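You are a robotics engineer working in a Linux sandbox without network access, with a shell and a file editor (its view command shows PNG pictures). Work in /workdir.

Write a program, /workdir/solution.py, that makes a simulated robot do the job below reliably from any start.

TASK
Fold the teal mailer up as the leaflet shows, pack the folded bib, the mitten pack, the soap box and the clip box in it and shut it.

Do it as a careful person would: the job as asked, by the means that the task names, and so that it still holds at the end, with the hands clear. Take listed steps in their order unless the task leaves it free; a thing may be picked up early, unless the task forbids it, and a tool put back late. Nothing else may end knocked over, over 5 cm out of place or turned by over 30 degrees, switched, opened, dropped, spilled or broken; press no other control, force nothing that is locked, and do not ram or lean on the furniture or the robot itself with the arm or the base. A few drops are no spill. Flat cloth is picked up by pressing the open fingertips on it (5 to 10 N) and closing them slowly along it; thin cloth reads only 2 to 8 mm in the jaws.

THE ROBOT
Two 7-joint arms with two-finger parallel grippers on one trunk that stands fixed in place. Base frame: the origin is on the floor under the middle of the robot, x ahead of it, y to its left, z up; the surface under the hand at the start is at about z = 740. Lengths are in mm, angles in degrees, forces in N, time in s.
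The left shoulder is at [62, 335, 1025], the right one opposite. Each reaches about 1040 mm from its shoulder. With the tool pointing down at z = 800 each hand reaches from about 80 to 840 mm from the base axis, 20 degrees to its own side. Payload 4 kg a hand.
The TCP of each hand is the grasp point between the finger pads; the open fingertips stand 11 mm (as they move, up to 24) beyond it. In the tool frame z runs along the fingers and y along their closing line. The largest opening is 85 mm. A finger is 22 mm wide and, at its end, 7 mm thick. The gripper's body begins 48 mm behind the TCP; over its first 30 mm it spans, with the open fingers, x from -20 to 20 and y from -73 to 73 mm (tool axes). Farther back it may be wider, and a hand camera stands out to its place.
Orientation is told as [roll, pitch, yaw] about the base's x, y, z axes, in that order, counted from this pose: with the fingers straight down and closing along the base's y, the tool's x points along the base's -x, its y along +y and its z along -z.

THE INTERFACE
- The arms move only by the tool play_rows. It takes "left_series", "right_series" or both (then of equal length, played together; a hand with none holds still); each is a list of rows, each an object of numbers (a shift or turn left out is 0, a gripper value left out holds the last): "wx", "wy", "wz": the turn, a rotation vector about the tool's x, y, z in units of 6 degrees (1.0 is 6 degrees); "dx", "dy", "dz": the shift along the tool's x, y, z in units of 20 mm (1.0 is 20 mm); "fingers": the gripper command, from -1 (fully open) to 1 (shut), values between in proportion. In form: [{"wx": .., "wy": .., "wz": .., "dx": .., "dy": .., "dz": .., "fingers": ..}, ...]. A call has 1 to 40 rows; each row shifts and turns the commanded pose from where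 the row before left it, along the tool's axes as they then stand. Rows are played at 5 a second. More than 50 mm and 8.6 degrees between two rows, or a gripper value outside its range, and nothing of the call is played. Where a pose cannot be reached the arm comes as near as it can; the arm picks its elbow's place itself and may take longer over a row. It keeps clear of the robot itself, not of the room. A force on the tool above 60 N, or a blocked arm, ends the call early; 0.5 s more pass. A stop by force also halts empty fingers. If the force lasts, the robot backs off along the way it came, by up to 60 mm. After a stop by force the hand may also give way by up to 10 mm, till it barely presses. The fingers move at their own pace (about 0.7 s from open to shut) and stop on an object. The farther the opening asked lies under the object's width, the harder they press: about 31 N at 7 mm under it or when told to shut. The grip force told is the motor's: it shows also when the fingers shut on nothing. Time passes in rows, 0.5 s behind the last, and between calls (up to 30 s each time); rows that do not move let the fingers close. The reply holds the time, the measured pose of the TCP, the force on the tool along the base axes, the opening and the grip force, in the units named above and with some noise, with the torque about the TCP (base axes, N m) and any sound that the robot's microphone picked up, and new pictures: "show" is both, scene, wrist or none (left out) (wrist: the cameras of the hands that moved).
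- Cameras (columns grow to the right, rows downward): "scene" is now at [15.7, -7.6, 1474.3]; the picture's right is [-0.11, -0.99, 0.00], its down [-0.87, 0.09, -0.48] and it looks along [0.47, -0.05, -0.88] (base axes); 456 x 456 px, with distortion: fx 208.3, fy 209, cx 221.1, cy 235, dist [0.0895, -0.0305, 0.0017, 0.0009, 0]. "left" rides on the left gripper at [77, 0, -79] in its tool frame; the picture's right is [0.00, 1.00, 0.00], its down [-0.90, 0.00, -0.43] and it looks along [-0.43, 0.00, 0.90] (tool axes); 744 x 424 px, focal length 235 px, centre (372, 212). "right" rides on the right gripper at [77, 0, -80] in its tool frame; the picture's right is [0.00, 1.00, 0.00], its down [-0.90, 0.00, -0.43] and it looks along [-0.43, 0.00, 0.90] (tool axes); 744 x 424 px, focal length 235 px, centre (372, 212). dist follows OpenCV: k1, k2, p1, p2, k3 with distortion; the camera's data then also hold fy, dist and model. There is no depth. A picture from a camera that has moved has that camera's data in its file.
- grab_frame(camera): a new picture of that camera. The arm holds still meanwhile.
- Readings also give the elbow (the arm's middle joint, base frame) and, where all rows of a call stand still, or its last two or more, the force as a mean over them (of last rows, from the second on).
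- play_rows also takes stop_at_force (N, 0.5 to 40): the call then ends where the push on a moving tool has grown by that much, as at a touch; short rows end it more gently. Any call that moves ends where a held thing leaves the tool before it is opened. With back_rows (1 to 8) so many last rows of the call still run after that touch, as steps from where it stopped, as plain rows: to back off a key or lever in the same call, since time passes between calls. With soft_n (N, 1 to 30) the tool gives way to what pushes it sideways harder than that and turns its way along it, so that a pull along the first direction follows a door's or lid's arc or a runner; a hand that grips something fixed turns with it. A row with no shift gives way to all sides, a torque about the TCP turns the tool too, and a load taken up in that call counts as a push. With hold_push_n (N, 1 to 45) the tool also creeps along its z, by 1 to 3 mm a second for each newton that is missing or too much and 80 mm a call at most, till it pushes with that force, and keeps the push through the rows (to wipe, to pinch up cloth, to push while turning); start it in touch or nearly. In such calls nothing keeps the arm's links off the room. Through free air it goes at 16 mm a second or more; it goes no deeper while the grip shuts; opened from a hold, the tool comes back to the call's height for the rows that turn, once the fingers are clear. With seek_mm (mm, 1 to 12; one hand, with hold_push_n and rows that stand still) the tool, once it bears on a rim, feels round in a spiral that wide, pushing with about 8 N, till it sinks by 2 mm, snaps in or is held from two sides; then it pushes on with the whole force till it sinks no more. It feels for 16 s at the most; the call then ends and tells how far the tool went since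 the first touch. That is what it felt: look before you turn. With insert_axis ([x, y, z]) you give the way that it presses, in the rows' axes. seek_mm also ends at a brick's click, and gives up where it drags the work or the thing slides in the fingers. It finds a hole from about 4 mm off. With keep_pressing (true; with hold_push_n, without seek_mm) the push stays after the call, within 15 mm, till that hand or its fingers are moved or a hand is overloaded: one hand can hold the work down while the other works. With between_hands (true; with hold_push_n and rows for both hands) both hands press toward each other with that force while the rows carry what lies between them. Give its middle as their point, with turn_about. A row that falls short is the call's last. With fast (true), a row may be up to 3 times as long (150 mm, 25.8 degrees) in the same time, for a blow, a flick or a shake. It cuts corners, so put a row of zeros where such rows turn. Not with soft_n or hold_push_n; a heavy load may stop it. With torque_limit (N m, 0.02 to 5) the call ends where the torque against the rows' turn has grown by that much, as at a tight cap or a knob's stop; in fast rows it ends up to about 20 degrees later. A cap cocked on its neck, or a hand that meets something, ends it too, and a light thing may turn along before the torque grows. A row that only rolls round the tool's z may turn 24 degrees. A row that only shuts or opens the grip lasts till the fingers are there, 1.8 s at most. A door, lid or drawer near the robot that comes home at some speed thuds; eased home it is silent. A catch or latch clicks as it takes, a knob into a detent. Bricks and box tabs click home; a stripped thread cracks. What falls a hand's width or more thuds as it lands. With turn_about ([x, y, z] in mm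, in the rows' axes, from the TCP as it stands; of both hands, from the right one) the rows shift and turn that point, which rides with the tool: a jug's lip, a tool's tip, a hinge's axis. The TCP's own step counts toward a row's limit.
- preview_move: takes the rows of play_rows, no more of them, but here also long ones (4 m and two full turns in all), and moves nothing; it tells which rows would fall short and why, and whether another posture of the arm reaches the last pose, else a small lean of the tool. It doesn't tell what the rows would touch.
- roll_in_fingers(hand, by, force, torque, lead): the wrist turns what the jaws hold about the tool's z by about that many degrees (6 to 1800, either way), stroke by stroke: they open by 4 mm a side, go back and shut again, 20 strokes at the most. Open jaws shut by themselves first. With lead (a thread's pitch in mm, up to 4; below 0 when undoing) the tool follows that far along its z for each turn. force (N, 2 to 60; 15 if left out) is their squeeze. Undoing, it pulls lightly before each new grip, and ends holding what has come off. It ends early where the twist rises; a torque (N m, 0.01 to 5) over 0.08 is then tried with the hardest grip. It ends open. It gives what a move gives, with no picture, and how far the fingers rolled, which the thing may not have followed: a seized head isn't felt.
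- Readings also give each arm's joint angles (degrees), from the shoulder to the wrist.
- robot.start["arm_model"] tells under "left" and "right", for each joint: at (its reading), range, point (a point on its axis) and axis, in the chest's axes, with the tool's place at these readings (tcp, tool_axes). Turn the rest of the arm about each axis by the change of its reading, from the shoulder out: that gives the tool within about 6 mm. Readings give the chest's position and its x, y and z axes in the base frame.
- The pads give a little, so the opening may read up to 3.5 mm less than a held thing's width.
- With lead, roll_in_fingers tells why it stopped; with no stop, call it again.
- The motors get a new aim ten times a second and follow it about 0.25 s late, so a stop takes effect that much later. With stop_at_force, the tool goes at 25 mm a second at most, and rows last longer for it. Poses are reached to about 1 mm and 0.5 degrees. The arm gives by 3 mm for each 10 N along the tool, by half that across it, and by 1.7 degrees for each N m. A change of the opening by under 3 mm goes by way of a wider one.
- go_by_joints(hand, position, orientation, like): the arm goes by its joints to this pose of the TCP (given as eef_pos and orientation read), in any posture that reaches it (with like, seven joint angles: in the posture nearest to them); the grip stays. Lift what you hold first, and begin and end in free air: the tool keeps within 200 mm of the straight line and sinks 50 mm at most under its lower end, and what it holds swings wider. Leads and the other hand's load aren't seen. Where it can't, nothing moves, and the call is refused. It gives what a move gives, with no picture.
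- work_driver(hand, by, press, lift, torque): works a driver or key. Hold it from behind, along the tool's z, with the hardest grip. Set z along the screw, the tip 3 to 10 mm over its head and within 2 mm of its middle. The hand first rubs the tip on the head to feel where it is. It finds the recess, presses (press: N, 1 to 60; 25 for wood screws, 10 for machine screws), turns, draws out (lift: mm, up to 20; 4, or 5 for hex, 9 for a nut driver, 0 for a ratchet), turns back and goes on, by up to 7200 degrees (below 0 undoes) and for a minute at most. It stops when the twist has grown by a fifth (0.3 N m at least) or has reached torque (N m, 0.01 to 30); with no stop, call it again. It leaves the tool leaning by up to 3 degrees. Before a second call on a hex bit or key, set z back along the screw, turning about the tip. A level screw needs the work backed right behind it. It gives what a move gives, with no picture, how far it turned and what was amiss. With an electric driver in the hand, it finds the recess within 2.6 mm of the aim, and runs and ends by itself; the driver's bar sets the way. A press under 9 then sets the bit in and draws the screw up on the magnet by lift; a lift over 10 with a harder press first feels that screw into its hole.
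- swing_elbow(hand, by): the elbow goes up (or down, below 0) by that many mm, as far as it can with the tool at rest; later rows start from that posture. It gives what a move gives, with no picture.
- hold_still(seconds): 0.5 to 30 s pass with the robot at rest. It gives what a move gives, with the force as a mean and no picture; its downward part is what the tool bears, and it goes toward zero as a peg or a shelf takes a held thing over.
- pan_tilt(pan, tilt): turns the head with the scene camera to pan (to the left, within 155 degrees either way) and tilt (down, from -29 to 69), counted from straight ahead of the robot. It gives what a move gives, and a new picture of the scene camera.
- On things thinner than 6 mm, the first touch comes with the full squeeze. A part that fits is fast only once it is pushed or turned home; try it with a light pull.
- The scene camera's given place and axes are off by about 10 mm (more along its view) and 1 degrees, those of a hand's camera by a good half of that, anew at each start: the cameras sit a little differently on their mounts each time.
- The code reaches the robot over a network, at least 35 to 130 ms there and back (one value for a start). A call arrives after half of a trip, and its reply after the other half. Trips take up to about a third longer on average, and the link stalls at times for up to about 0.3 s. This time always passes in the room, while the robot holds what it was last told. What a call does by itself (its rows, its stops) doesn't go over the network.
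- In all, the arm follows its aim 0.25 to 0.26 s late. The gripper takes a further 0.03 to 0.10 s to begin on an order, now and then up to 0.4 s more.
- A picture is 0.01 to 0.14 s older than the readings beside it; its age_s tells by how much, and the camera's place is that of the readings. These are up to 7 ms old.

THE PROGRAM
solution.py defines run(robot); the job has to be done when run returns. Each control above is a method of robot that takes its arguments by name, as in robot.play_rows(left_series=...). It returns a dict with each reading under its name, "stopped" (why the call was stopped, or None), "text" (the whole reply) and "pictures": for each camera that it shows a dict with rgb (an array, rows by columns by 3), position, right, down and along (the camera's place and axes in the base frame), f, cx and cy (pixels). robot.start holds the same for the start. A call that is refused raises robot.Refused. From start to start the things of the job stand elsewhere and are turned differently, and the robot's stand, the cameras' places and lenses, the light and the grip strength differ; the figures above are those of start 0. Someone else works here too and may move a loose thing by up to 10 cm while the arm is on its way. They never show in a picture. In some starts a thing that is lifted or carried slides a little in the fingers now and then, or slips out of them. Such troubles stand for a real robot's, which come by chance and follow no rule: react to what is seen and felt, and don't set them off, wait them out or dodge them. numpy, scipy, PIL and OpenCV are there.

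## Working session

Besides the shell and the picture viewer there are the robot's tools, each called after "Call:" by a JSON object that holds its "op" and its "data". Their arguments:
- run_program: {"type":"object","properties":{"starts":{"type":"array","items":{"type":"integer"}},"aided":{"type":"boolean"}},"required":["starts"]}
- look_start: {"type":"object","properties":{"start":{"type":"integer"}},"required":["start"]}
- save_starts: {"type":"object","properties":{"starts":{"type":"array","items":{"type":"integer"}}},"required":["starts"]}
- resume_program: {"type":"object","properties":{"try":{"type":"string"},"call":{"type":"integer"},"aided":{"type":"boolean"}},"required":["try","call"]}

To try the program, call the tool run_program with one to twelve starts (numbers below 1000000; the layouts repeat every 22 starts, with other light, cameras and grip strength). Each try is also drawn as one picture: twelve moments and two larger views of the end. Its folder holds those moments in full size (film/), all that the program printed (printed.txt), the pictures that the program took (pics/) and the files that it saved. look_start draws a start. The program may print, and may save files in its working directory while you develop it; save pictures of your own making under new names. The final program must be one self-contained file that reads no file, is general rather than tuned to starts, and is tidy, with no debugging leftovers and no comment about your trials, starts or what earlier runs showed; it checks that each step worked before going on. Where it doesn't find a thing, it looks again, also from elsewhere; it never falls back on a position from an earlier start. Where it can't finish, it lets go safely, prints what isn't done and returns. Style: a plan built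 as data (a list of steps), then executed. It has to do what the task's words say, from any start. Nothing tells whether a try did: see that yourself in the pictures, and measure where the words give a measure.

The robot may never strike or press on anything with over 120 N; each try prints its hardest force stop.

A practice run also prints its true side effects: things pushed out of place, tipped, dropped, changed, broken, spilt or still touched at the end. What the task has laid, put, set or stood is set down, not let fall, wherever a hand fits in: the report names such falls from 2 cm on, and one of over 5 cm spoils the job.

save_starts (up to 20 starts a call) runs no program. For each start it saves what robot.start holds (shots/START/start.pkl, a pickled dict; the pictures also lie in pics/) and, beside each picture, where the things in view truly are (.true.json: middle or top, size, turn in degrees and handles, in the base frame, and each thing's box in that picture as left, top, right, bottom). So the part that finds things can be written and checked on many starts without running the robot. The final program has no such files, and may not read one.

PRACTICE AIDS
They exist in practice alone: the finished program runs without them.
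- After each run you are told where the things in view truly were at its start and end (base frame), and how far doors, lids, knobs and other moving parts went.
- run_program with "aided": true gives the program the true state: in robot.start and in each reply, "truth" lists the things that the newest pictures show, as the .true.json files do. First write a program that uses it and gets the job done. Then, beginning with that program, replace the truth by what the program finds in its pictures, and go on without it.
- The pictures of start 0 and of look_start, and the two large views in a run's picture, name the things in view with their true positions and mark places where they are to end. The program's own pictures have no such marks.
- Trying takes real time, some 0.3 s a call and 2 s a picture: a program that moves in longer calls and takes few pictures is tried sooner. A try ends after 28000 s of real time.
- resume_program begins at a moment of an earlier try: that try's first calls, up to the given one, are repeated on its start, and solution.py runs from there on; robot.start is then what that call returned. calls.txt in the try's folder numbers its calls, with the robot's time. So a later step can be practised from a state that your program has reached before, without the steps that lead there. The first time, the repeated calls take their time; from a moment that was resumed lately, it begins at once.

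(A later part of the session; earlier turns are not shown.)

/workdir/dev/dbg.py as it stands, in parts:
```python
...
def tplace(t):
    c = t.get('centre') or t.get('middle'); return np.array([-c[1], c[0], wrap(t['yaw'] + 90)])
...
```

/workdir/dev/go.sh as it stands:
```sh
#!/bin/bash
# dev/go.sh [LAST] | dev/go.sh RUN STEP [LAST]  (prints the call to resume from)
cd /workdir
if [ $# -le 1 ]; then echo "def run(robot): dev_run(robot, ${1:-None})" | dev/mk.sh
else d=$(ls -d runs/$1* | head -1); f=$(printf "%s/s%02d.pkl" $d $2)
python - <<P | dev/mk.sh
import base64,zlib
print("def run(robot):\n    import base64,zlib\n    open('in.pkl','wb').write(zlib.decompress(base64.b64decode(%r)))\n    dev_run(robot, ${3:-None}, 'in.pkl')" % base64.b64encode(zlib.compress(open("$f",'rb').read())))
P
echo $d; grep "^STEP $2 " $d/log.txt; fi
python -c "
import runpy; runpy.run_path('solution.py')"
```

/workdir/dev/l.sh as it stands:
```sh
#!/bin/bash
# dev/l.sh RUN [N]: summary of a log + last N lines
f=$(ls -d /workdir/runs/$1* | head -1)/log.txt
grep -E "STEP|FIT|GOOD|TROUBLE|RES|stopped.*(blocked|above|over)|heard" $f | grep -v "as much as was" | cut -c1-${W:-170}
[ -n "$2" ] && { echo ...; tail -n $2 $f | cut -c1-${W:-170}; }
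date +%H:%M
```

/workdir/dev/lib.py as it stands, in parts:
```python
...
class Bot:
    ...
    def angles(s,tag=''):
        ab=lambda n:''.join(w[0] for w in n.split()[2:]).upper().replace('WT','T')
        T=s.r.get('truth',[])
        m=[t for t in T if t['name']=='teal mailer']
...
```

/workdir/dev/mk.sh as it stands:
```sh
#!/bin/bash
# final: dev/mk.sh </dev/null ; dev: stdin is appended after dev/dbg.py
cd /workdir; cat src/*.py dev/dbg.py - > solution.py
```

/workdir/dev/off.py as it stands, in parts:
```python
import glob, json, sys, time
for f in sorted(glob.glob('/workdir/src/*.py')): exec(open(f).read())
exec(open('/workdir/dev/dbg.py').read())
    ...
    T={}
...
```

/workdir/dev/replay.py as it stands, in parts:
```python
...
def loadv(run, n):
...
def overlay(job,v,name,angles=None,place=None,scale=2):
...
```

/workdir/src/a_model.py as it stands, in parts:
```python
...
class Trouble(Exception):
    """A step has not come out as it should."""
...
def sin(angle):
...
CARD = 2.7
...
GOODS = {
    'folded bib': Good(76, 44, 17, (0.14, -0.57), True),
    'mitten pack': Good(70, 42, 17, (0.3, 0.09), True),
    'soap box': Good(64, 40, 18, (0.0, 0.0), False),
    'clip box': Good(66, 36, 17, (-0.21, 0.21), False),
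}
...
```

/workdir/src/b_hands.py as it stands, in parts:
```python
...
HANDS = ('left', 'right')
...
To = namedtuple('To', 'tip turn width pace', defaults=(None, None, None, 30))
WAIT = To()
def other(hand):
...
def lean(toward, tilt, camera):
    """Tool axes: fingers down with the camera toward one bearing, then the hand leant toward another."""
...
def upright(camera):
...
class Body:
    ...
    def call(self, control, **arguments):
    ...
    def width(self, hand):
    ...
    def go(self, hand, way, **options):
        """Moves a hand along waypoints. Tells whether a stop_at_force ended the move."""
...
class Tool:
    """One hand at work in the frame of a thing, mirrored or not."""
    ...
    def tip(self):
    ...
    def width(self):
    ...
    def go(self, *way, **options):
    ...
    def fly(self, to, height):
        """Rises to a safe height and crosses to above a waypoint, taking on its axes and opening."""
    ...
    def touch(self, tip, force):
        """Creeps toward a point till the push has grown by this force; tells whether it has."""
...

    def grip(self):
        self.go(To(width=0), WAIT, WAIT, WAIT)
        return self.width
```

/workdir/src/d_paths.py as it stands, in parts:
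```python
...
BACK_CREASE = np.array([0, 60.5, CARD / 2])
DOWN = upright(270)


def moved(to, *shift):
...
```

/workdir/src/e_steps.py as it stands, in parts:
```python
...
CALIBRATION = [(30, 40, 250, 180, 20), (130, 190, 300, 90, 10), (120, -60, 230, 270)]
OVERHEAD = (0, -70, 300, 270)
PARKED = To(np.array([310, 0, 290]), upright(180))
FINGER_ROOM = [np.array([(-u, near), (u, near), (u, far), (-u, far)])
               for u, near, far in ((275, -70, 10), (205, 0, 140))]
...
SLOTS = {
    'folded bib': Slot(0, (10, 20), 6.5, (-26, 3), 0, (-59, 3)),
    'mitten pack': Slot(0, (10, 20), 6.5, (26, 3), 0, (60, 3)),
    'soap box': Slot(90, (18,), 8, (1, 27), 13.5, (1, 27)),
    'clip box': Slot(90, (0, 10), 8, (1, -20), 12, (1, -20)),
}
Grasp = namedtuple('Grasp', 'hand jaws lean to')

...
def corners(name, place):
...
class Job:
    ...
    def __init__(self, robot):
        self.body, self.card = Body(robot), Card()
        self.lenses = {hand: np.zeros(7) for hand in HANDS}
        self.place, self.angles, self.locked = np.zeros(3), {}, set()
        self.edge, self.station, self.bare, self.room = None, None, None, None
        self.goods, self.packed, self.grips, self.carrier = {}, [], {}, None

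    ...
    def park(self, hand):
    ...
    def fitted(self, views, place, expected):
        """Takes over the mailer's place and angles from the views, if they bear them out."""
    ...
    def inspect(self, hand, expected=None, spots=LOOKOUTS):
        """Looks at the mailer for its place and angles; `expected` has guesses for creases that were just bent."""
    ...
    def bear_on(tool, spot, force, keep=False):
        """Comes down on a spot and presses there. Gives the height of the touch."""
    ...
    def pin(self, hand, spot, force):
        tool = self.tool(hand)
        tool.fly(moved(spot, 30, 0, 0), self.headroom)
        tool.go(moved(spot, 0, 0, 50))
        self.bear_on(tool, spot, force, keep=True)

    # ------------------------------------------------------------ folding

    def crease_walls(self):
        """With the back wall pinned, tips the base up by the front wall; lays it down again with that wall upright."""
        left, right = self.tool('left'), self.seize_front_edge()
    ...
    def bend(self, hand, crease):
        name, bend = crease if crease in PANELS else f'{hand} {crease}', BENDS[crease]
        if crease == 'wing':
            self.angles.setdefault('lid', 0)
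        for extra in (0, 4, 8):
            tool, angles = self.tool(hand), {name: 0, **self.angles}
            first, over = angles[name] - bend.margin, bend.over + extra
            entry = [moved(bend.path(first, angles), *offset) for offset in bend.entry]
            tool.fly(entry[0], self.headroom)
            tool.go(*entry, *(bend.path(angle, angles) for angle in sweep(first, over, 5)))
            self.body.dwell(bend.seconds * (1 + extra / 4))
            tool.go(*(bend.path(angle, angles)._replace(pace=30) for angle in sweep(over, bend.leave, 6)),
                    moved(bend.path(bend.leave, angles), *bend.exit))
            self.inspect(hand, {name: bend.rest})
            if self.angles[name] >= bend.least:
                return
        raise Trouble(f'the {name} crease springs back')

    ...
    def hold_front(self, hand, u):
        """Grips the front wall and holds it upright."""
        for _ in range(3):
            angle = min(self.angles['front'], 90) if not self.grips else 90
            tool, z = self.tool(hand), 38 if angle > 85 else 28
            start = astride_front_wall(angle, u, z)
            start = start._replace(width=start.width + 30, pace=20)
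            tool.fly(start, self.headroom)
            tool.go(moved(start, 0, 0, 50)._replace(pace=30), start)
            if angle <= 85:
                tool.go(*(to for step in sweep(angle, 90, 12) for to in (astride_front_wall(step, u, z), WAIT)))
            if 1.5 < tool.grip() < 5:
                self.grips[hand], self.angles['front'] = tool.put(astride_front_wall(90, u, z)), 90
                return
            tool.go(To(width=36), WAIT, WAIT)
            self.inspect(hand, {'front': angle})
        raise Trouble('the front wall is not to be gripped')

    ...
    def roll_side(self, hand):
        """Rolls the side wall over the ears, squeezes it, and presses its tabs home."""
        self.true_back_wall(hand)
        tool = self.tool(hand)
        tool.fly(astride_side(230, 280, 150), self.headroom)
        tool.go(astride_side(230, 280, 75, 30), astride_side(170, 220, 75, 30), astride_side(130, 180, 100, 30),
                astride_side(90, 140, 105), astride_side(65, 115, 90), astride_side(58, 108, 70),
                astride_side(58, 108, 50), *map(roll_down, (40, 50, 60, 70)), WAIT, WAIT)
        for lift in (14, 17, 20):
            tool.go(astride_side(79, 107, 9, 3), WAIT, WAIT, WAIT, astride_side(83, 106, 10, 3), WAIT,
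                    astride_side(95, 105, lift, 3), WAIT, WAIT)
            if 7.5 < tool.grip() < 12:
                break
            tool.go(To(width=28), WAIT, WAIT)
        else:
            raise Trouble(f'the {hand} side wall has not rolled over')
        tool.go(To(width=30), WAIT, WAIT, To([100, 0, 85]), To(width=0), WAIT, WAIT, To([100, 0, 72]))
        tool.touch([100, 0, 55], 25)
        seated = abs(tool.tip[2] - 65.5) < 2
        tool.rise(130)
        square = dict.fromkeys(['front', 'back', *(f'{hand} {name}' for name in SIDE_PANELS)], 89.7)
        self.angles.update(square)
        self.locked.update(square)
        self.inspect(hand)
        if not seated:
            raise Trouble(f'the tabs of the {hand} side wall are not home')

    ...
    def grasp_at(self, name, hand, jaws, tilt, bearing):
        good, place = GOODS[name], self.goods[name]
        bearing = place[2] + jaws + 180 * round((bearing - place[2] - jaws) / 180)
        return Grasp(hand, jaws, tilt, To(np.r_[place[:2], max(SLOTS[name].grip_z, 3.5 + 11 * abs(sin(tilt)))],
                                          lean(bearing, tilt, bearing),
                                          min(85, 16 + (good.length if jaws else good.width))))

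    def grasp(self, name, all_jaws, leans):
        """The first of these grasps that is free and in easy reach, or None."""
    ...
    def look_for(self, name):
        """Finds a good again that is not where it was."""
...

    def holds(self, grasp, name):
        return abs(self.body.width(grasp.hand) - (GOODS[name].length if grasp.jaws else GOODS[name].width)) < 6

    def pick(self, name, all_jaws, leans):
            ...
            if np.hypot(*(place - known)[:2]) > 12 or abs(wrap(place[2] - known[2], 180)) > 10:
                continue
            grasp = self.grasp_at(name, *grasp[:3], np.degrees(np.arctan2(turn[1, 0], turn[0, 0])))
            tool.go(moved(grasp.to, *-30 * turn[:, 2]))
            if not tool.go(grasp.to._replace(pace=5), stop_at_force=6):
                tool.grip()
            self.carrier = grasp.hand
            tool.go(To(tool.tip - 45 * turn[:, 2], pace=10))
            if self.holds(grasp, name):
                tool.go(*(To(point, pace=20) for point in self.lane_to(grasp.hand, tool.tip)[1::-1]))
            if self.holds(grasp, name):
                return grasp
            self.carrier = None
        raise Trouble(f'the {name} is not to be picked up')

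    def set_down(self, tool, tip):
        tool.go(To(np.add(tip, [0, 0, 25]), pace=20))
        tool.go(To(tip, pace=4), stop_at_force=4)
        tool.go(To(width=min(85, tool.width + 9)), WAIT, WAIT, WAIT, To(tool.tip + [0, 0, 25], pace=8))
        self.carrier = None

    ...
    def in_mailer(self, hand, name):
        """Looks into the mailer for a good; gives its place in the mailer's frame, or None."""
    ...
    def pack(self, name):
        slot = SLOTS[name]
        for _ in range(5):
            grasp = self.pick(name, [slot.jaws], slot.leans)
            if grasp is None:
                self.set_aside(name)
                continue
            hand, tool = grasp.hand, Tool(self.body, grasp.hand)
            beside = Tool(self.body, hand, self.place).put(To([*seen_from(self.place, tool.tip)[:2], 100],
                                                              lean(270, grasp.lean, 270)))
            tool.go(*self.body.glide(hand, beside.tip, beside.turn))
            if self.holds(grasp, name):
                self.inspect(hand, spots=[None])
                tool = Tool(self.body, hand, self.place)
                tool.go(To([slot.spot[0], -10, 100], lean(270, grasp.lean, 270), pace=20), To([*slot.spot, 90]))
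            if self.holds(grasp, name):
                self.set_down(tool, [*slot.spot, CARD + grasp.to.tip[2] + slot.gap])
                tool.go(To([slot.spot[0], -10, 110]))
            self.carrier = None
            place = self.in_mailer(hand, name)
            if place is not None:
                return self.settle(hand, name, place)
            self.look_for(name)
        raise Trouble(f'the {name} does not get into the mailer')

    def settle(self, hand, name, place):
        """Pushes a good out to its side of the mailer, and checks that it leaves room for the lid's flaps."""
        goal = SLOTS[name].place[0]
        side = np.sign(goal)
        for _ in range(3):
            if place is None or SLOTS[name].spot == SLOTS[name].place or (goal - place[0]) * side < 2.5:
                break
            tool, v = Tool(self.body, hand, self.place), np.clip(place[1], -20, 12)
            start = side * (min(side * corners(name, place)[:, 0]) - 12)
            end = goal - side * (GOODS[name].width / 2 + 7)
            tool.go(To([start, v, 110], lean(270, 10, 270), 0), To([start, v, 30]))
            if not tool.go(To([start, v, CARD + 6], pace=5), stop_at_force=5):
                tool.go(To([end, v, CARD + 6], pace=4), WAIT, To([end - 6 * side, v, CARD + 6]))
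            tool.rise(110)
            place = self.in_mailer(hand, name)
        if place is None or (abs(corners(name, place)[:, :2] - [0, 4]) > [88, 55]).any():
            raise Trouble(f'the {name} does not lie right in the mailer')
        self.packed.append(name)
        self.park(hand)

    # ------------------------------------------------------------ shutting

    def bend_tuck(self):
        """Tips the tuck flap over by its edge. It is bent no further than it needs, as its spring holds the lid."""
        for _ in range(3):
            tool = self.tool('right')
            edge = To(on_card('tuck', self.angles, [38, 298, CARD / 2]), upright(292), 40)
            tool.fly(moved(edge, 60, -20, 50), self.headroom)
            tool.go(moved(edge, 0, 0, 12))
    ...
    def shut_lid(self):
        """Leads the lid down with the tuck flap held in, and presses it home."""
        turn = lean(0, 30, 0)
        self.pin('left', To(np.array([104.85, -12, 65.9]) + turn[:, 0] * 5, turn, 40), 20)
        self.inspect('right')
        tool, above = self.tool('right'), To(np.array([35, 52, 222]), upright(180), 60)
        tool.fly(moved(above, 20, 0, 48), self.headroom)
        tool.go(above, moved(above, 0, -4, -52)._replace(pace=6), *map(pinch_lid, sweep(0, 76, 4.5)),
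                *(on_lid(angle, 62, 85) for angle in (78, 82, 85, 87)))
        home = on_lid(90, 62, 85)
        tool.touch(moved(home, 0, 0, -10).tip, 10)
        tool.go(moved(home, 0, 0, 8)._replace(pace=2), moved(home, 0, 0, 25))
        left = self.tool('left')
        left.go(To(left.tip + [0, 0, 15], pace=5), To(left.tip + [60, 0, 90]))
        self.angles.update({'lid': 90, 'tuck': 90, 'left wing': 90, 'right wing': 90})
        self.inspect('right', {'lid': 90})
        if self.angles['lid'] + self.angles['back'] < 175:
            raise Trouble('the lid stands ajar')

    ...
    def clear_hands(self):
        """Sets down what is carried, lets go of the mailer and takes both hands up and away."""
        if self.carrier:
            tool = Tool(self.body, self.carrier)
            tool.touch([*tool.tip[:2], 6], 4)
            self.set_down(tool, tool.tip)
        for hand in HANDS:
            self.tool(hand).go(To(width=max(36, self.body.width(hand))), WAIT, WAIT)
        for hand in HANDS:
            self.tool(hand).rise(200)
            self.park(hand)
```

View /tmp/o.png

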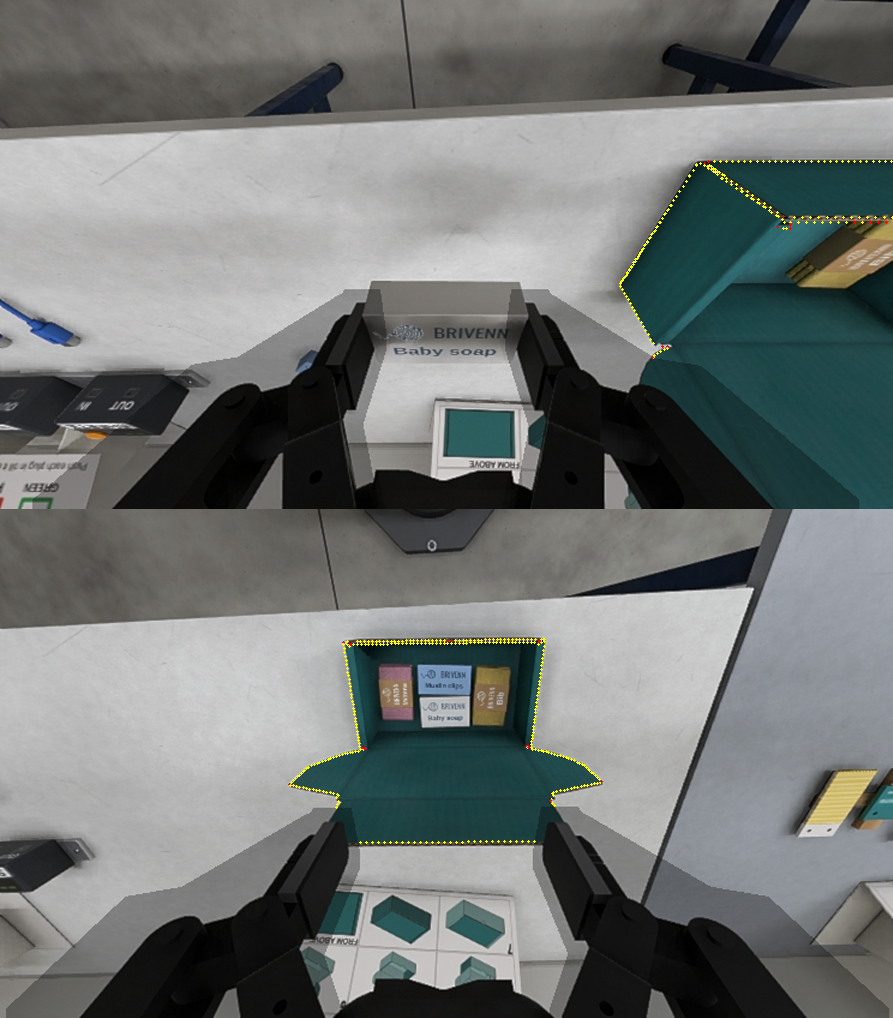

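```bash
cd /workdir
python - <<'E'
p='src/b_hands.py'; s=open(p).read()
s=s.replace('''    def grip(self):
        self.go(To(width=0), WAIT, WAIT, WAIT)
        return self.width
''','''    def grip(self, width=0):
        """Shuts the fingers on a thing of about this width; gives the width that they find."""
        self.go(To(width=width))
        self.body.call('play_rows', **{self.hand + '_series': [{'fingers': 1.0}, {'dx': 0.0}, {'dx': 0.0}]})
        return self.width
''')
open(p,'w').write(s)
p='src/e_steps.py'; s=open(p).read()
s=s.replace("""        self.angles.update(square)
""","""        self.angles.update(square, lid=0)
""").replace("""        if crease == 'wing':
            self.angles.setdefault('lid', 0)
""","")
s=s.replace("Grasp = namedtuple('Grasp', 'hand jaws lean to')","Grasp = namedtuple('Grasp', 'hand jaws lean span to')")
s=s.replace("""        return Grasp(hand, jaws, tilt, To(np.r_[place[:2], max(SLOTS[name].grip_z, 3.5 + 11 * abs(sin(tilt)))],
                                          lean(bearing, tilt, bearing),
                                          min(85, 16 + (good.length if jaws else good.width))))
""","""        span, height = good.length if jaws else good.width, max(SLOTS[name].grip_z, 3.5 + 11 * abs(sin(tilt)))
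        return Grasp(hand, jaws, tilt, span,
                     To(np.r_[place[:2], height], lean(bearing, tilt, bearing), min(85, span + 18)))
""")
s=s.replace("""    def holds(self, grasp, name):
        return abs(self.body.width(grasp.hand) - (GOODS[name].length if grasp.jaws else GOODS[name].width)) < 6
""","""    def holds(self, grasp):
        return abs(self.body.width(grasp.hand) - grasp.span) < 6
""").replace("self.holds(grasp, name)","self.holds(grasp)")
s=s.replace("""                tool.grip()
            self.carrier""","""                tool.grip(grasp.span)
            self.carrier""")
s=s.replace("""        tool.go(To(np.add(tip, [0, 0, 25]), pace=20))
        tool.go(To(tip, pace=4), stop_at_force=4)
""","""        tool.go(To(tip, pace=5), WAIT, stop_at_force=4)
""")
s=s.replace("""        self.bear_on(tool, spot, force, keep=True)
""","""        self.bear_on(tool, spot, force, keep=True)

    def unpin(self, hand):
        tool = self.tool(hand)
        tool.go(To(tool.tip + [0, 0, 15], pace=5), To(tool.tip + [60, 0, 90]))
""")
a=s.index("    def settle("); b=s.index("    # ------------------------------------------------------------ shutting")
s=s[:a]+'''    def push_out(self, name, place):
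        """Pushes a good out to its side of the mailer, which the other hand holds down. Gives its new place."""
        goal = SLOTS[name].place[0]
        side, hand = np.sign(goal), HANDS[goal > 0]
        self.park(hand)
        self.pin(other(hand), ON_SIDE_WALL, 10)
        for _ in range(3):
            tool, v = Tool(self.body, hand, self.place), np.clip(place[1], -20, 12)
            start = To([side * (min(side * corners(name, place)[:, 0]) - 13), v, CARD + 6], lean(270, 10, 270), 0, 5)
            end = start._replace(tip=[goal - side * (GOODS[name].width / 2 + 7), v, CARD + 6])
            tool.fly(moved(start, 0, -30, 0), self.headroom)
            tool.go(moved(start, 0, 0, 70)._replace(pace=30))
            if not tool.go(start, stop_at_force=5):
                tool.go(end, WAIT, WAIT, moved(end, -6 * side, 0, 0))
            tool.go(To([tool.tip[0], -10, 110]))
            place = self.in_mailer(hand, name)
            if place is None or (goal - place[0]) * side < 2.5:
                break
        self.unpin(other(hand))
        return place

'''+s[b:]
s=s.replace("""            if place is not None:
                return self.settle(hand, name, place)
            self.look_for(name)
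        raise Trouble(f'the {name} does not get into the mailer')
""","""            if place is not None:
                break
            self.look_for(name)
        else:
            raise Trouble(f'the {name} does not get into the mailer')
        if slot.spot != slot.place:
            place = self.push_out(name, place)
        if place is None or (abs(corners(name, place)[:, :2] - [0, 4]) > [88, 55]).any():
            raise Trouble(f'the {name} does not lie right in the mailer')
        for hand in HANDS:
            self.park(hand)
""")
s=s.replace("""        turn = lean(0, 30, 0)
        self.pin('left', To(np.array([104.85, -12, 65.9]) + turn[:, 0] * 5, turn, 40), 20)
""","""        self.pin('left', ON_SIDE_WALL, 20)
""").replace("""        left = self.tool('left')
        left.go(To(left.tip + [0, 0, 15], pace=5), To(left.tip + [60, 0, 90]))
""","""        self.unpin('left')
""")
s=s.replace("self.goods, self.packed, self.grips, self.carrier = {}, [], {}, None","self.goods, self.grips, self.carrier = {}, {}, None")
s=s.replace("""            tool.touch([*tool.tip[:2], 6], 4)
            self.set_down(tool, tool.tip)
""","""            self.set_down(tool, [*tool.tip[:2], 6])
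""")
open(p,'w').write(s)
p='src/d_paths.py'; s=open(p).read()
s=s.replace("DOWN = upright(270)\n","DOWN = upright(270)\nON_SIDE_WALL = To(np.array([109.2, -12, 63.4]), lean(0, 30, 0), 40)\n")
open(p,'w').write(s)
E
python -c "
exec(open('/workdir/dev/off.py').read())
t=lean(0,30,0); print(np.array([104.85, -12, 65.9]) + t[:, 0] * 5)"; dev/go.sh 050 17
```

```text
[109.2 -12.   63.4]
runs/050_start7
STEP 17 roll the right side wall in call 230 real 570s
```

Call:
{"op": "resume_program", "data": {"try": "runs/050_start7", "call": 230, "aided": true}}

```text
start 7: the program ran to its end; ended at 1035 s after 58 calls; force stops 0; side effects: none; picture: runs/054_start7/film.png
truly, at the start (base frame, mm): teal mailer middle [571.0, -49.0, 741.0], turned -113.0 degrees; folded bib middle [800.0, 93.0, 748.0], turned -18.0 degrees; teal mailer inside top [575.0, -51.0, 743.0], turned -113.0 degrees; mitten pack middle [685.0, 249.0, 748.0], turned -63.0 degrees; soap box middle [561.0, -410.0, 749.0], turned 12.0 degrees; clip box middle [728.0, -416.0, 748.0], turned 45.0 degrees; teal mailer right inner wall middle [492.0, -238.0, 741.0], turned to 0.0 degrees (shut 90.0, open 0.0); teal mailer right wall top middle [506.0, -206.0, 741.0], turned to 0.0 degrees (shut 90.0, open 0.0); teal mailer right outer wall middle [519.0, -174.0, 741.0], turned to -0.0 degrees (shut 90.0, open 0.0); teal mailer left front ear middle [536.0, 103.0, 741.0], turned to -0.0 degrees (shut 90.0, open 0.0); teal mailer right front ear middle [439.0, -131.0, 741.0], turned to -0.0 degrees (shut 90.0, open 0.0); teal mailer front wall middle [486.0, -14.0, 741.0], turned to 0.0 degrees (shut 90.0, open 0.0); teal mailer right back ear middle [606.0, -201.0, 741.0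], turned to 0.0 degrees (shut 90.0, open 0.0); teal mailer left outer wall middle [623.0, 75.0, 741.0], turned to -0.0 degrees (shut 90.0, open 0.0); teal mailer left wall top middle [637.0, 108.0, 741.0], turned to 0.0 degrees (shut 90.0, open 0.0); teal mailer left inner wall middle [650.0, 139.0, 741.0], turned to 0.0 degrees (shut 90.0, open 0.0)
truly, at the end (base frame, mm): teal mailer middle [515.0, -7.0, 741.0], turned -92.0 degrees; folded bib middle [526.0, 57.0, 751.0], turned 175.0 degrees; teal mailer inside top [519.0, -7.0, 743.0], turned -92.0 degrees; mitten pack middle [685.0, 249.0, 748.0], turned -63.0 degrees; soap box middle [561.0, -410.0, 749.0], turned 12.0 degrees; clip box middle [728.0, -416.0, 748.0], turned 45.0 degrees; teal mailer tuck flap middle [573.0, -9.0, 950.0], turned to 0.7 degrees (shut 90.0, open 0.0); teal mailer right lid wing middle [570.0, -124.0, 864.0], turned to 0.2 degrees (shut 90.0, open 0.0); teal mailer right wall top middle [512.0, -107.0, 805.0], turned to 86.1 degrees (shut 90.0, open 0.0); teal mailer right outer wall middle [512.0, -110.0, 773.0], turned to 89.6 degrees (shut 90.0, open 0.0); teal mailer right inner wall middle [512.0, -103.0, 774.0], turned to 93.2 degrees (shut 90.0, open 0.0); teal mailer lid middle [574.0, -9.0, 863.0], turned to 0.4 degrees (shut 90.0, open 0.0); teal mailer left lid wing middle [578.0, 106.0, 864.0], turned to -0.0 degrees (shut 90.0, open 0.0); teal mailer front wall middle [454.0, -5.0, 773.0], turned to 89.3 degrees (shut 90.0, open 0.0); teal mailer back wall middle [575.0, -9.0, 773.0], turned to 90.4 degrees (shut 90.0, open 0.0); teal mailer left wall top middle [518.0, 93.0, 805.0], turned to 88.0 degrees (shut 90.0, open 0.0)
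truly, parts that move: teal mailer right inner wall turns from 90 (shut) to 0 (open) degrees: 0 at the start, 0 to 110.3 on the way, 93.2 at the end; teal mailer right wall top turns from 90 (shut) to 0 (open) degrees: 0 at the start, 0 to 99.1 on the way, 86.1 at the end; teal mailer right outer wall turns from 90 (shut) to 0 (open) degrees: -0 at the start, -0 to 90.4 on the way, 89.6 at the end; teal mailer left front ear turns from 90 (shut) to 0 (open) degrees: -0 at the start, -0 to 89.5 on the way, 89.5 at the end; teal mailer right front ear turns from 90 (shut) to 0 (open) degrees: -0 at the start, -0 to 90 on the way, 89.5 at the end; teal mailer front wall turns from 90 (shut) to 0 (open) degrees: 0 at the start, 0 to 89.5 on the way, 89.3 at the end; teal mailer right back ear turns from 90 (shut) to 0 (open) degrees: 0 at the start, 0 to 90 on the way, 89.5 at the end; teal mailer left outer wall turns from 90 (shut) to 0 (open) degrees: -0 at the start, -0 to 89.6 on the way, 89.6 at the end
19 pack the folded bib TROUBLE the folded bib does not lie right in the mailer
```

```bash
cd /workdir; dev/l.sh 054 12
```

```text
STEP 17 roll the right side wall in call 230 real 0s
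239 912s play r tip[99.3  0.7 65.3] F[ 2.1 -6.1 20.8] w0.0 j7 130 oF[-0.8  0.8  0.3] heard: click, click
   244 FIT True sup 0.94/283 [  8.2 516.2  -2.1] err[ 0.2  1.2 -0.1] t0 Li=2/0 (2.5s)
STEP 18 let go of the front wall call 243 real 46s
   250 FIT True sup 0.96/347 [  7.1 515.4  -1.9] err[-0.9  0.4  0.1] t0 Li=2/0 (2.0s)
STEP 19 pack the folded bib call 249 real 66s
   254 GOOD folded bib [-318.1  589.3    0.2] 0.57 err[ 4.9  0.3 -0.8]
   262 FIT True sup 0.94/198 [  8.4 515.9  -1.6] err[0.4 0.9 0.4] t0 Li=2/0 (0.7s)
   270 FIT True sup 0.93/298 [  8.1 516.2  -2. ] err[0.1 1.2 0. ] t0 Li=2/0 (2.0s)
   270 GOOD folded bib [-18.8 524.9  88.3] 0.48 err[ 0.2 -0.1  0.3]
   287 FIT True sup 0.92/247 [  8.4 516.3  -2. ] err[1.4 1.3 0. ] t0 Li=2/0 (2.0s)
   287 GOOD folded bib [-55.8 525.9  84.1] 0.42 err[ 1.2 -0.1 -0.9]
TROUBLE the folded bib does not lie right in the mailer
...
279 1015s go_b l tip[ -8.  -22.6 288.6] F[-0.3  1.4  0.4] w0.0 j7 125 oF[ 0.6 -1.1 10. ] 
280 1017s play l tip[-10.7   5.1  77.6] F[-0.1  1.1  0.8] w0.0 j7 115 oF[ 1.2 -1.9 10. ] 
281 1020s play l tip[-6.4 10.   9. ] F[-0.7  0.6 -0.1] w0.0 j7 112 oF[ 0.7 -0.9 10.4] 
282 1023s play l tip[24.4  8.8  8.6] F[ 0.1  1.  -0.8] w0.0 j7 112 oF[ 1.6 -2.1 10.9] 
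283 1025s play l tip[ 25.2 -12.  109.5] F[ 0.3  0.2 -0.4] w0.0 j7 117 oF[ 1.6 -0.2 10.2] 
284 1027s play l tip[ 24.8 -13.9 287.4] F[-0.4 -0.8  0.3] w0.0 j7 127 oF[ 0.9 -1.6 10.1] 
285 1028s play l tip[ 24.6 -13.1 288.8] F[ 0.4  0.5 -0.3] w85.3 j7 127 oF[ 0.7 -1.3 10.7] 
286 1030s go_b l tip[  0.3   6.6 288.4] F[ 0.7  0.2 -0.4] w85.3 j7 132 oF[ 0.6 -2.   9.9] 
   287 FIT True sup 0.92/247 [  8.4 516.3  -2. ] err[1.4 1.3 0. ] t0 Li=2/0 (2.0s)
   287 GOOD folded bib [-55.8 525.9  84.1] 0.42 err[ 1.2 -0.1 -0.9]
288 1035s play r tip[172.6 -12.9 146.6] F[ 0.3  0.4 -0.4] w40.4 j7 -70 oF[0.8 0.2 1. ] 
TROUBLE the folded bib does not lie right in the mailer
23:28
```

```bash
cd /workdir; python - <<'E'
p='src/e_steps.py'; s=open(p).read()
s=s.replace("corners(name, place)[:, 0]) - 13), v","corners(name, place)[:, 0]) - 17), v").replace("GOODS[name].width / 2 + 7)","GOODS[name].width / 2 + 11)").replace("> [88, 55]","> [91, 56]")
open(p,'w').write(s)
E
dev/go.sh 050 17
```

```text
runs/050_start7
STEP 17 roll the right side wall in call 230 real 570s
```

Call:
{"op": "resume_program", "data": {"try": "runs/050_start7", "call": 230, "aided": true}}

```text
start 7: the program ran to its end; ended at 1519 s after 228 calls; force stops 0; side effects: none; picture: runs/055_start7/film.png
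truly, at the start (base frame, mm): teal mailer middle [571.0, -49.0, 741.0], turned -113.0 degrees; folded bib middle [800.0, 93.0, 748.0], turned -18.0 degrees; teal mailer inside top [575.0, -51.0, 743.0], turned -113.0 degrees; mitten pack middle [685.0, 249.0, 748.0], turned -63.0 degrees; soap box middle [561.0, -410.0, 749.0], turned 12.0 degrees; clip box middle [728.0, -416.0, 748.0], turned 45.0 degrees; teal mailer right inner wall middle [492.0, -238.0, 741.0], turned to 0.0 degrees (shut 90.0, open 0.0); teal mailer right wall top middle [506.0, -206.0, 741.0], turned to 0.0 degrees (shut 90.0, open 0.0); teal mailer right outer wall middle [519.0, -174.0, 741.0], turned to -0.0 degrees (shut 90.0, open 0.0); teal mailer left front ear middle [536.0, 103.0, 741.0], turned to -0.0 degrees (shut 90.0, open 0.0); teal mailer right front ear middle [439.0, -131.0, 741.0], turned to -0.0 degrees (shut 90.0, open 0.0); teal mailer front wall middle [486.0, -14.0, 741.0], turned to 0.0 degrees (shut 90.0, open 0.0); teal mailer right back ear middle [606.0, -201.0, 741.0], turned to 0.0 degrees (shut 90.0, open 0.0); teal mailer left outer wall middle [623.0, 75.0, 741.0], turned to -0.0 degrees (shut 90.0, open 0.0); teal mailer left wall top middle [637.0, 108.0, 741.0], turned to 0.0 degrees (shut 90.0, open 0.0); teal mailer left inner wall middle [650.0, 139.0, 741.0], turned to 0.0 degrees (shut 90.0, open 0.0)
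truly, at the end (base frame, mm): teal mailer middle [517.0, -10.0, 741.0], turned -93.0 degrees; folded bib middle [527.0, 52.0, 751.0], turned 176.0 degrees; teal mailer inside top [521.0, -10.0, 743.0], turned -93.0 degrees; mitten pack middle [524.0, -71.0, 751.0], turned 180.0 degrees; soap box middle [547.0, -14.0, 752.0], turned 87.0 degrees; clip box middle [503.0, -10.0, 751.0], turned 87.0 degrees; teal mailer left wall top middle [523.0, 90.0, 805.0], turned to 87.7 degrees (shut 90.0, open 0.0); teal mailer left outer wall middle [523.0, 94.0, 773.0], turned to 89.6 degrees (shut 90.0, open 0.0); teal mailer left lid wing middle [522.0, 80.0, 779.0], turned to 94.5 degrees (shut 90.0, open 0.0); teal mailer left inner wall middle [522.0, 87.0, 774.0], turned to 91.6 degrees (shut 90.0, open 0.0); teal mailer lid middle [517.0, -10.0, 802.0], turned to 91.0 degrees (shut 90.0, open 0.0); teal mailer tuck flap middle [459.0, -7.0, 772.0], turned to 88.6 degrees (shut 90.0, open 0.0); teal mailer front wall middle [456.0, -6.0, 773.0], turned to 88.6 degrees (shut 90.0, open 0.0); teal mailer back wall middle [577.0, -13.0, 773.0], turned to 91.2 degrees (shut 90.0, open 0.0); teal mailer right wall top middle [512.0, -110.0, 805.0], turned to 86.5 degrees (shut 90.0, open 0.0); teal mailer right lid wing middle [513.0, -100.0, 779.0], turned to 94.2 degrees (shut 90.0, open 0.0)
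truly, parts that move: teal mailer right inner wall turns from 90 (shut) to 0 (open) degrees: 0 at the start, 0 to 109.7 on the way, 92.9 at the end; teal mailer right wall top turns from 90 (shut) to 0 (open) degrees: 0 at the start, 0 to 99.2 on the way, 86.5 at the end; teal mailer right outer wall turns from 90 (shut) to 0 (open) degrees: -0 at the start, -0 to 90.4 on the way, 89.6 at the end; teal mailer left front ear turns from 90 (shut) to 0 (open) degrees: -0 at the start, -0 to 90.2 on the way, 89.7 at the end; teal mailer right front ear turns from 90 (shut) to 0 (open) degrees: -0 at the start, -0 to 90 on the way, 89.5 at the end; teal mailer front wall turns from 90 (shut) to 0 (open) degrees: 0 at the start, 0 to 90 on the way, 88.6 at the end; teal mailer right back ear turns from 90 (shut) to 0 (open) degrees: 0 at the start, 0 to 90 on the way, 89.5 at the end; teal mailer left outer wall turns from 90 (shut) to 0 (open) degrees: -0 at the start, -0 to 90.4 on the way, 89.6 at the end
30 shut the lid TROUBLE the lid stands ajar
```

```bash
cd /workdir; dev/l.sh 055 22 | sed -n '/STEP 19/,$p'
```

```text
STEP 19 pack the folded bib call 249 real 74s
   254 GOOD folded bib [-317.3  589.3    0. ] 0.56 err[ 5.7  0.3 -1. ]
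   262 FIT True sup 0.95/201 [  9.4 515.5  -1.7] err[1.4 0.5 0.3] t0 Li=2/0 (1.4s)
   270 FIT True sup 0.93/298 [  8.1 516.4  -1.9] err[0.1 1.4 0.1] t0 Li=2/0 (2.1s)
   270 GOOD folded bib [-15.6 523.3  88.2] 0.51 err[0.4 0.3 0.2]
   287 FIT True sup 0.93/247 [  8.4 516.   -2. ] err[1.4 1.  0. ] t0 Li=2/0 (2.1s)
   287 GOOD folded bib [-52.5 522.9  87.6] 0.48 err[ 1.5 -1.1  0.6]
STEP 20 pack the mitten pack call 291 real 178s
   294 GOOD mitten pack [-248.   685.4   25.9] 0.53 err[ 1.   0.4 -1.1]
   305 GOOD mitten pack [-286.1  624.8   30.7] 0.51 err[ 0.9  1.8 -0.3]
   310 GOOD mitten pack [-282.7  626.3   30.8] 0.56 err[ 4.3  3.3 -0.2]
   318 FIT True sup 0.95/202 [  7.6 515.3  -1.5] err[0.6 0.3 0.5] t0 Li=2/0 (1.2s)
   326 FIT True sup 0.92/297 [  7.8 515.9  -2.1] err[ 0.8  0.9 -0.1] t0 Li=2/0 (1.3s)
   326 GOOD mitten pack [ 34.2 522.3  88.3] 0.55 err[ 0.2 -0.7 -0.7]
   342 FIT True sup 0.90/258 [  6.7 515.3  -2.2] err[-0.3  0.3 -0.2] t0 Li=2/0 (2.2s)
   342 GOOD mitten pack [ 68.2 521.6  90.4] 0.59 err[ 0.2 -1.4 -0.6]
STEP 21 pack the soap box call 346 real 287s
   349 GOOD soap box [407.9 560.  102.2] 0.31 err[-2.1 -1.   0.2]
   357 FIT True sup 0.94/193 [  6.9 515.4  -2.1] err[-0.1  0.4 -0.1] t0 Li=1/0 (1.9s)
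   365 FIT True sup 0.92/312 [  8.2 515.1  -2.2] err[ 1.2  0.1 -0.2] t0 Li=2/0 (2.5s)
   365 GOOD soap box [ 12.2 544.2  -2.1] 0.69 err[ 1.2 -0.8 -0.1]
STEP 22 pack the clip box call 366 real 330s
   369 GOOD clip box [414.5 725.7 134.8] 0.57 err[-1.5 -2.3 -0.2]
   377 FIT True sup 0.82/199 [  6.9 516.5  -2.5] err[-0.1  1.5 -0.5] t0 Li=2/0 (1.6s)
   385 FIT True sup 0.91/310 [  8.3 515.5  -2.1] err[ 1.3  0.5 -0.1] t0 Li=2/0 (2.3s)
   385 GOOD clip box [  8.8 500.3  -2.1] 0.80 err[ 0.8  0.3 -0.1]
STEP 23 hold the front wall call 386 real 372s
STEP 24 fold the left wing in call 391 real 385s
   401 FIT True sup 0.94/306 [  7.9 517.1  -1.4] err[0.9 1.1 0.6] t0 Li=-3/-1 LW=94 (3.0s)
STEP 25 let go of the front wall call 400 real 467s
   407 FIT True sup 0.96/328 [  7.6 516.8  -2.3] err[ 0.6  0.8 -0.3] t0 Li=-3/-1 LW=96/95 (2.5s)
STEP 26 hold the front wall call 406 real 490s
STEP 27 fold the right wing in call 412 real 508s
   422 FIT True sup 0.92/277 [  5.3 519.1  -2.9] err[-1.7  1.1 -0.9] t0 Li=-0/-1 RW=93 LW=96/95 (2.9s)
STEP 28 bend the tuck flap call 421 real 582s
   433 FIT True sup 0.90/398 [  6.2 519.   -2.3] err[-0.8  1.  -0.3] t0 Li=0/-0 Tu=61/62 RW=93 LW=97/95 (2.9s)
STEP 29 let go of the front wall call 432 real 624s
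   439 FIT True sup 0.96/497 [  7.2 518.8  -2. ] err[ 0.2  0.8 -0. ] t0 Li=0/-0 Tu=60/62 RW=95/94 LW=95/95 (2.4s)
STEP 30 shut the lid call 438 real 642s
   447 FIT True sup 0.91/395 [  6.9 519.   -2.6] err[-1.1 -0.  -0.6] t0 Li=1/-0 Tu=61/62 RW=93/94 LW=90/94 (2.3s)
   458 FIT True sup 0.83/229 [ 10.3 514.1  -3.1] err[ 0.3 -2.9 -0.1] t0 Li=84/91 Tu=90/89 RW=90/94 LW=90/94 (3.4s)
TROUBLE the lid stands ajar
...
   439 FIT True sup 0.96/497 [  7.2 518.8  -2. ] err[ 0.2  0.8 -0. ] t0 Li=0/-0 Tu=60/62 RW=95/94 LW=95/95 (2.4s)
STEP 30 shut the lid call 438 real 642s
440 1460s play l tip[171.8  38.2 289.9] F[-0.6  0.2  0.9] w40.6 j7 149 oF[-0.1 -0.4 -0.1] 
441 1473s go_b l tip[139.8 -11.8 288.8] F[0.  0.  0.4] w40.6 j7 -99 oF[-0.3  0.3  0.8] 
442 1475s play l tip[108.7 -11.3 115.7] F[-0.4  0.  -0.6] w40.6 j7 -95 oF[-0.   0.3 -0.6] 
443 1476s play l tip[106.6 -11.9  78.6] F[-0.2  0.2 -0.4] w40.6 j7 -94 oF[ 0.9 -0.2 -0.3] 
444 1479s play l tip[109.9 -12.6  61.5] F[0.7 0.7 0. ] w40.6 j7 -94 oF[0.1 0.5 0.5] stopped in row 11 (left hand): the force on the tool changed by as much as was asked; 
445 1481s play l tip[108.9 -11.2  59.9] F[ 2.6 -1.  17.4] w41.4 j7 -94 oF[1.2 0.  0.3] 
446 1482s go_b r tip[169.9  37.3 290.5] F[ 0.1  0.6 -0.3] w85.1 j7 146 oF[ 3.3 -1.2 19. ] 
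   447 FIT True sup 0.91/395 [  6.9 519.   -2.6] err[-1.1 -0.  -0.6] t0 Li=1/-0 Tu=61/62 RW=93/94 LW=90/94 (2.3s)
448 1485s play r tip[169.8  39.3 291.1] F[ 0.   0.  -0.8] w59.9 j7 146 oF[ 2.7 -1.8 20. ] 
449 1491s go_b r tip[ 54.9  52.4 289.6] F[-0.1 -0.2  1.4] w59.9 j7 45 oF[ 3.5 -1.6 19.2] 
450 1500s play r tip[ 35.3 -22.4  87.7] F[ 2.4 -2.3  7.3] w61.6 j7 29 oF[ 4.2 -1.1 18.4] 
451 1502s play r tip[ 35.4 -44.4  69.6] F[-0.3  1.7  2.8] w85.1 j7 26 oF[ 3.2 -1.7 18.8] 
452 1504s play r tip[ 35.4 -41.6  61.5] F[ 1.2  3.5 10.1] w86.5 j7 25 oF[ 2.9 -2.1 18.7] 
453 1507s play r tip[ 35.8 -44.7  89.9] F[-0.2 -0.  -0.3] w85.3 j7 28 oF[ 2.9 -1.7 18.8] 
454 1508s play l tip[107.9 -11.9  60.9] F[0.2 0.6 2.3] w40.1 j7 -94 oF[-0.   0.3  1.1] stopped in row 3 (left hand): the held thing left the tool; the commanded pose is n
455 1510s play l tip[169.4 -11.7 149.9] F[0.  0.2 0.1] w40.4 j7 -91 oF[ 0.5 -1.3  1.1] 
456 1512s play r tip[ 36.6 -44.1 288.9] F[ 0.8  0.1 -0.3] w85.3 j7 36 oF[ 0.   0.3 -0.5] 
457 1519s go_b r tip[169.9  37.4 290.2] F[-0.2  0.8  0.7] w85.3 j7 146 oF[ 0.4 -0.2  0.5] 
   458 FIT True sup 0.83/229 [ 10.3 514.1  -3.1] err[ 0.3 -2.9 -0.1] t0 Li=84/91 Tu=90/89 RW=90/94 LW=90/94 (3.4s)
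TROUBLE the lid stands ajar
23:41
```

```bash
cd /workdir; cat > /tmp/t.py <<'E'
exec(open('/workdir/dev/replay.py').read())
job,v,T,true=loadv('055',458); print(job.angles, true)
job.angles.update(lid=91,tuck=89,back=91.2,front=88.6); job.angles['left wing']=94; job.angles['right wing']=94
job.place=tplace(T['teal mailer']); overlay(job,v,'/tmp/o1.png',scale=3)
job,v,T,true=loadv('055',458); job.fitted([v],job.place,{'lid':90}); overlay(job,v,'/tmp/o2.png',scale=3)
a=[np.array(Image.open(f'/tmp/o{n}.png'))[100:700,1100:1900] for n in (1,2)]
Image.fromarray(np.hstack(a)).save('/tmp/o.png')
E
python /tmp/t.py; ls runs/055*/
```

```text
{'back': 89.7, 'front': 90, 'left back ear': 90, 'right back ear': 89.7, 'left front ear': 90, 'right front ear': 89.7, 'right outer': 89.7, 'left outer': 90, 'left top': 90, 'left inner': 90, 'right top': 89.7, 'right inner': 89.7, 'lid': 90, 'left wing': 90, 'right wing': 90, 'tuck': 90} {'left top': 87.7, 'left outer': 89.6, 'left wing': 94.5, 'left inner': 91.6, 'lid': 91.0, 'tuck': 88.6, 'front': 88.6, 'back': 91.2, 'right top': 86.5, 'right wing': 94.2}
calls.txt
film
film.png
in.pkl
log.txt
pics
printed.txt
s17.pkl
s18.pkl
s19.pkl
s20.pkl
s21.pkl
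s22.pkl
s23.pkl
s24.pkl
s25.pkl
s26.pkl
s27.pkl
s28.pkl
s29.pkl
s30.pkl
solution.py
v244.pkl
v250.pkl
v254.pkl
v262.pkl
v270.pkl
v287.pkl
v294.pkl
v305.pkl
v310.pkl
v318.pkl
v326.pkl
v342.pkl
v349.pkl
v357.pkl
v365.pkl
v369.pkl
v377.pkl
v385.pkl
v401.pkl
v407.pkl
v422.pkl
v433.pkl
v439.pkl
v447.pkl
v458.pkl
```

View /tmp/o.png

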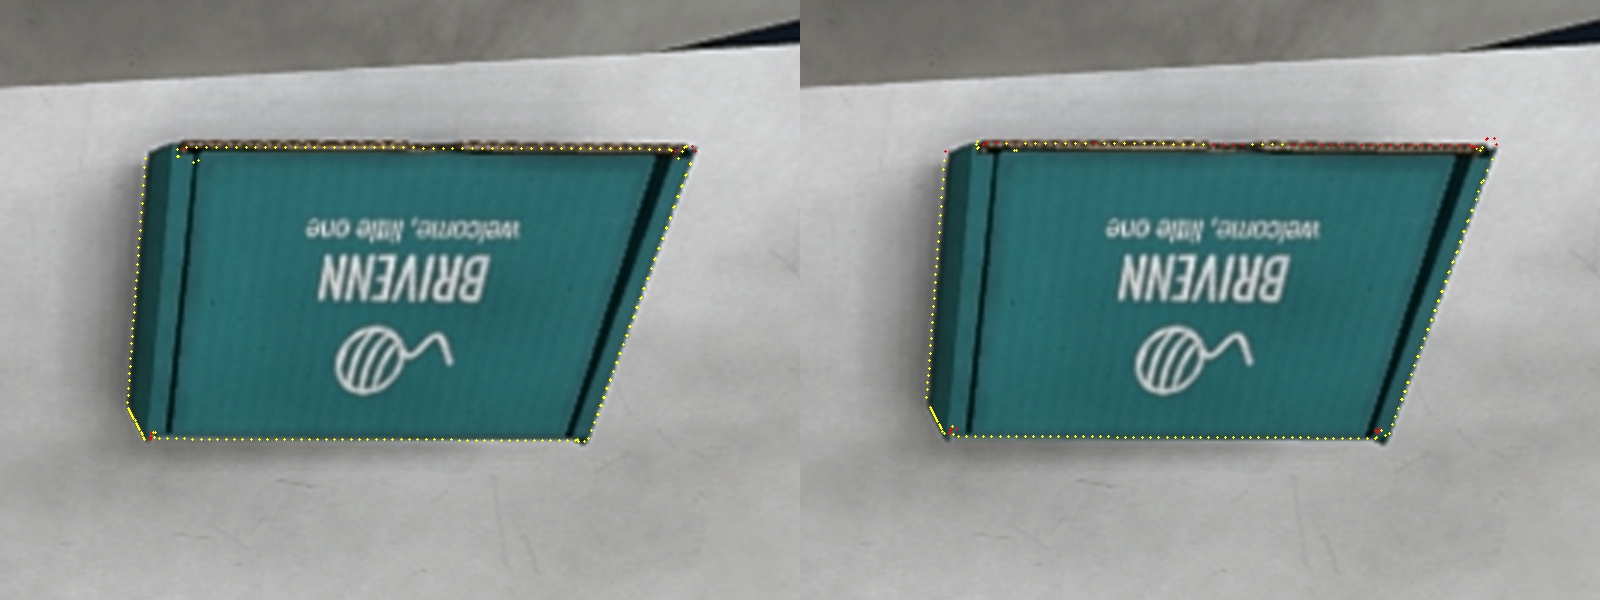

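```bash
cd /workdir
python - <<'E'
p='src/e_steps.py'; s=open(p).read()
s=s.replace("OVERHEAD = (0, -70, 300, 270)\n","OVERHEAD = (0, -70, 300, 270)\nFROM_BEHIND = [(130, 170, 270, 90, 10), (170, 130, 260, 120)]\n")
s=s.replace("""        self.inspect('right', {'lid': 90})
        if self.angles['lid'] + self.angles['back'] < 175:""","""        self.locked.update(('tuck', 'left wing', 'right wing'))
        self.inspect('right', {'lid': 90}, FROM_BEHIND)
        if self.angles['lid'] < 86:""")
open(p,'w').write(s)
E
dev/go.sh
```

```text
(no output)
```

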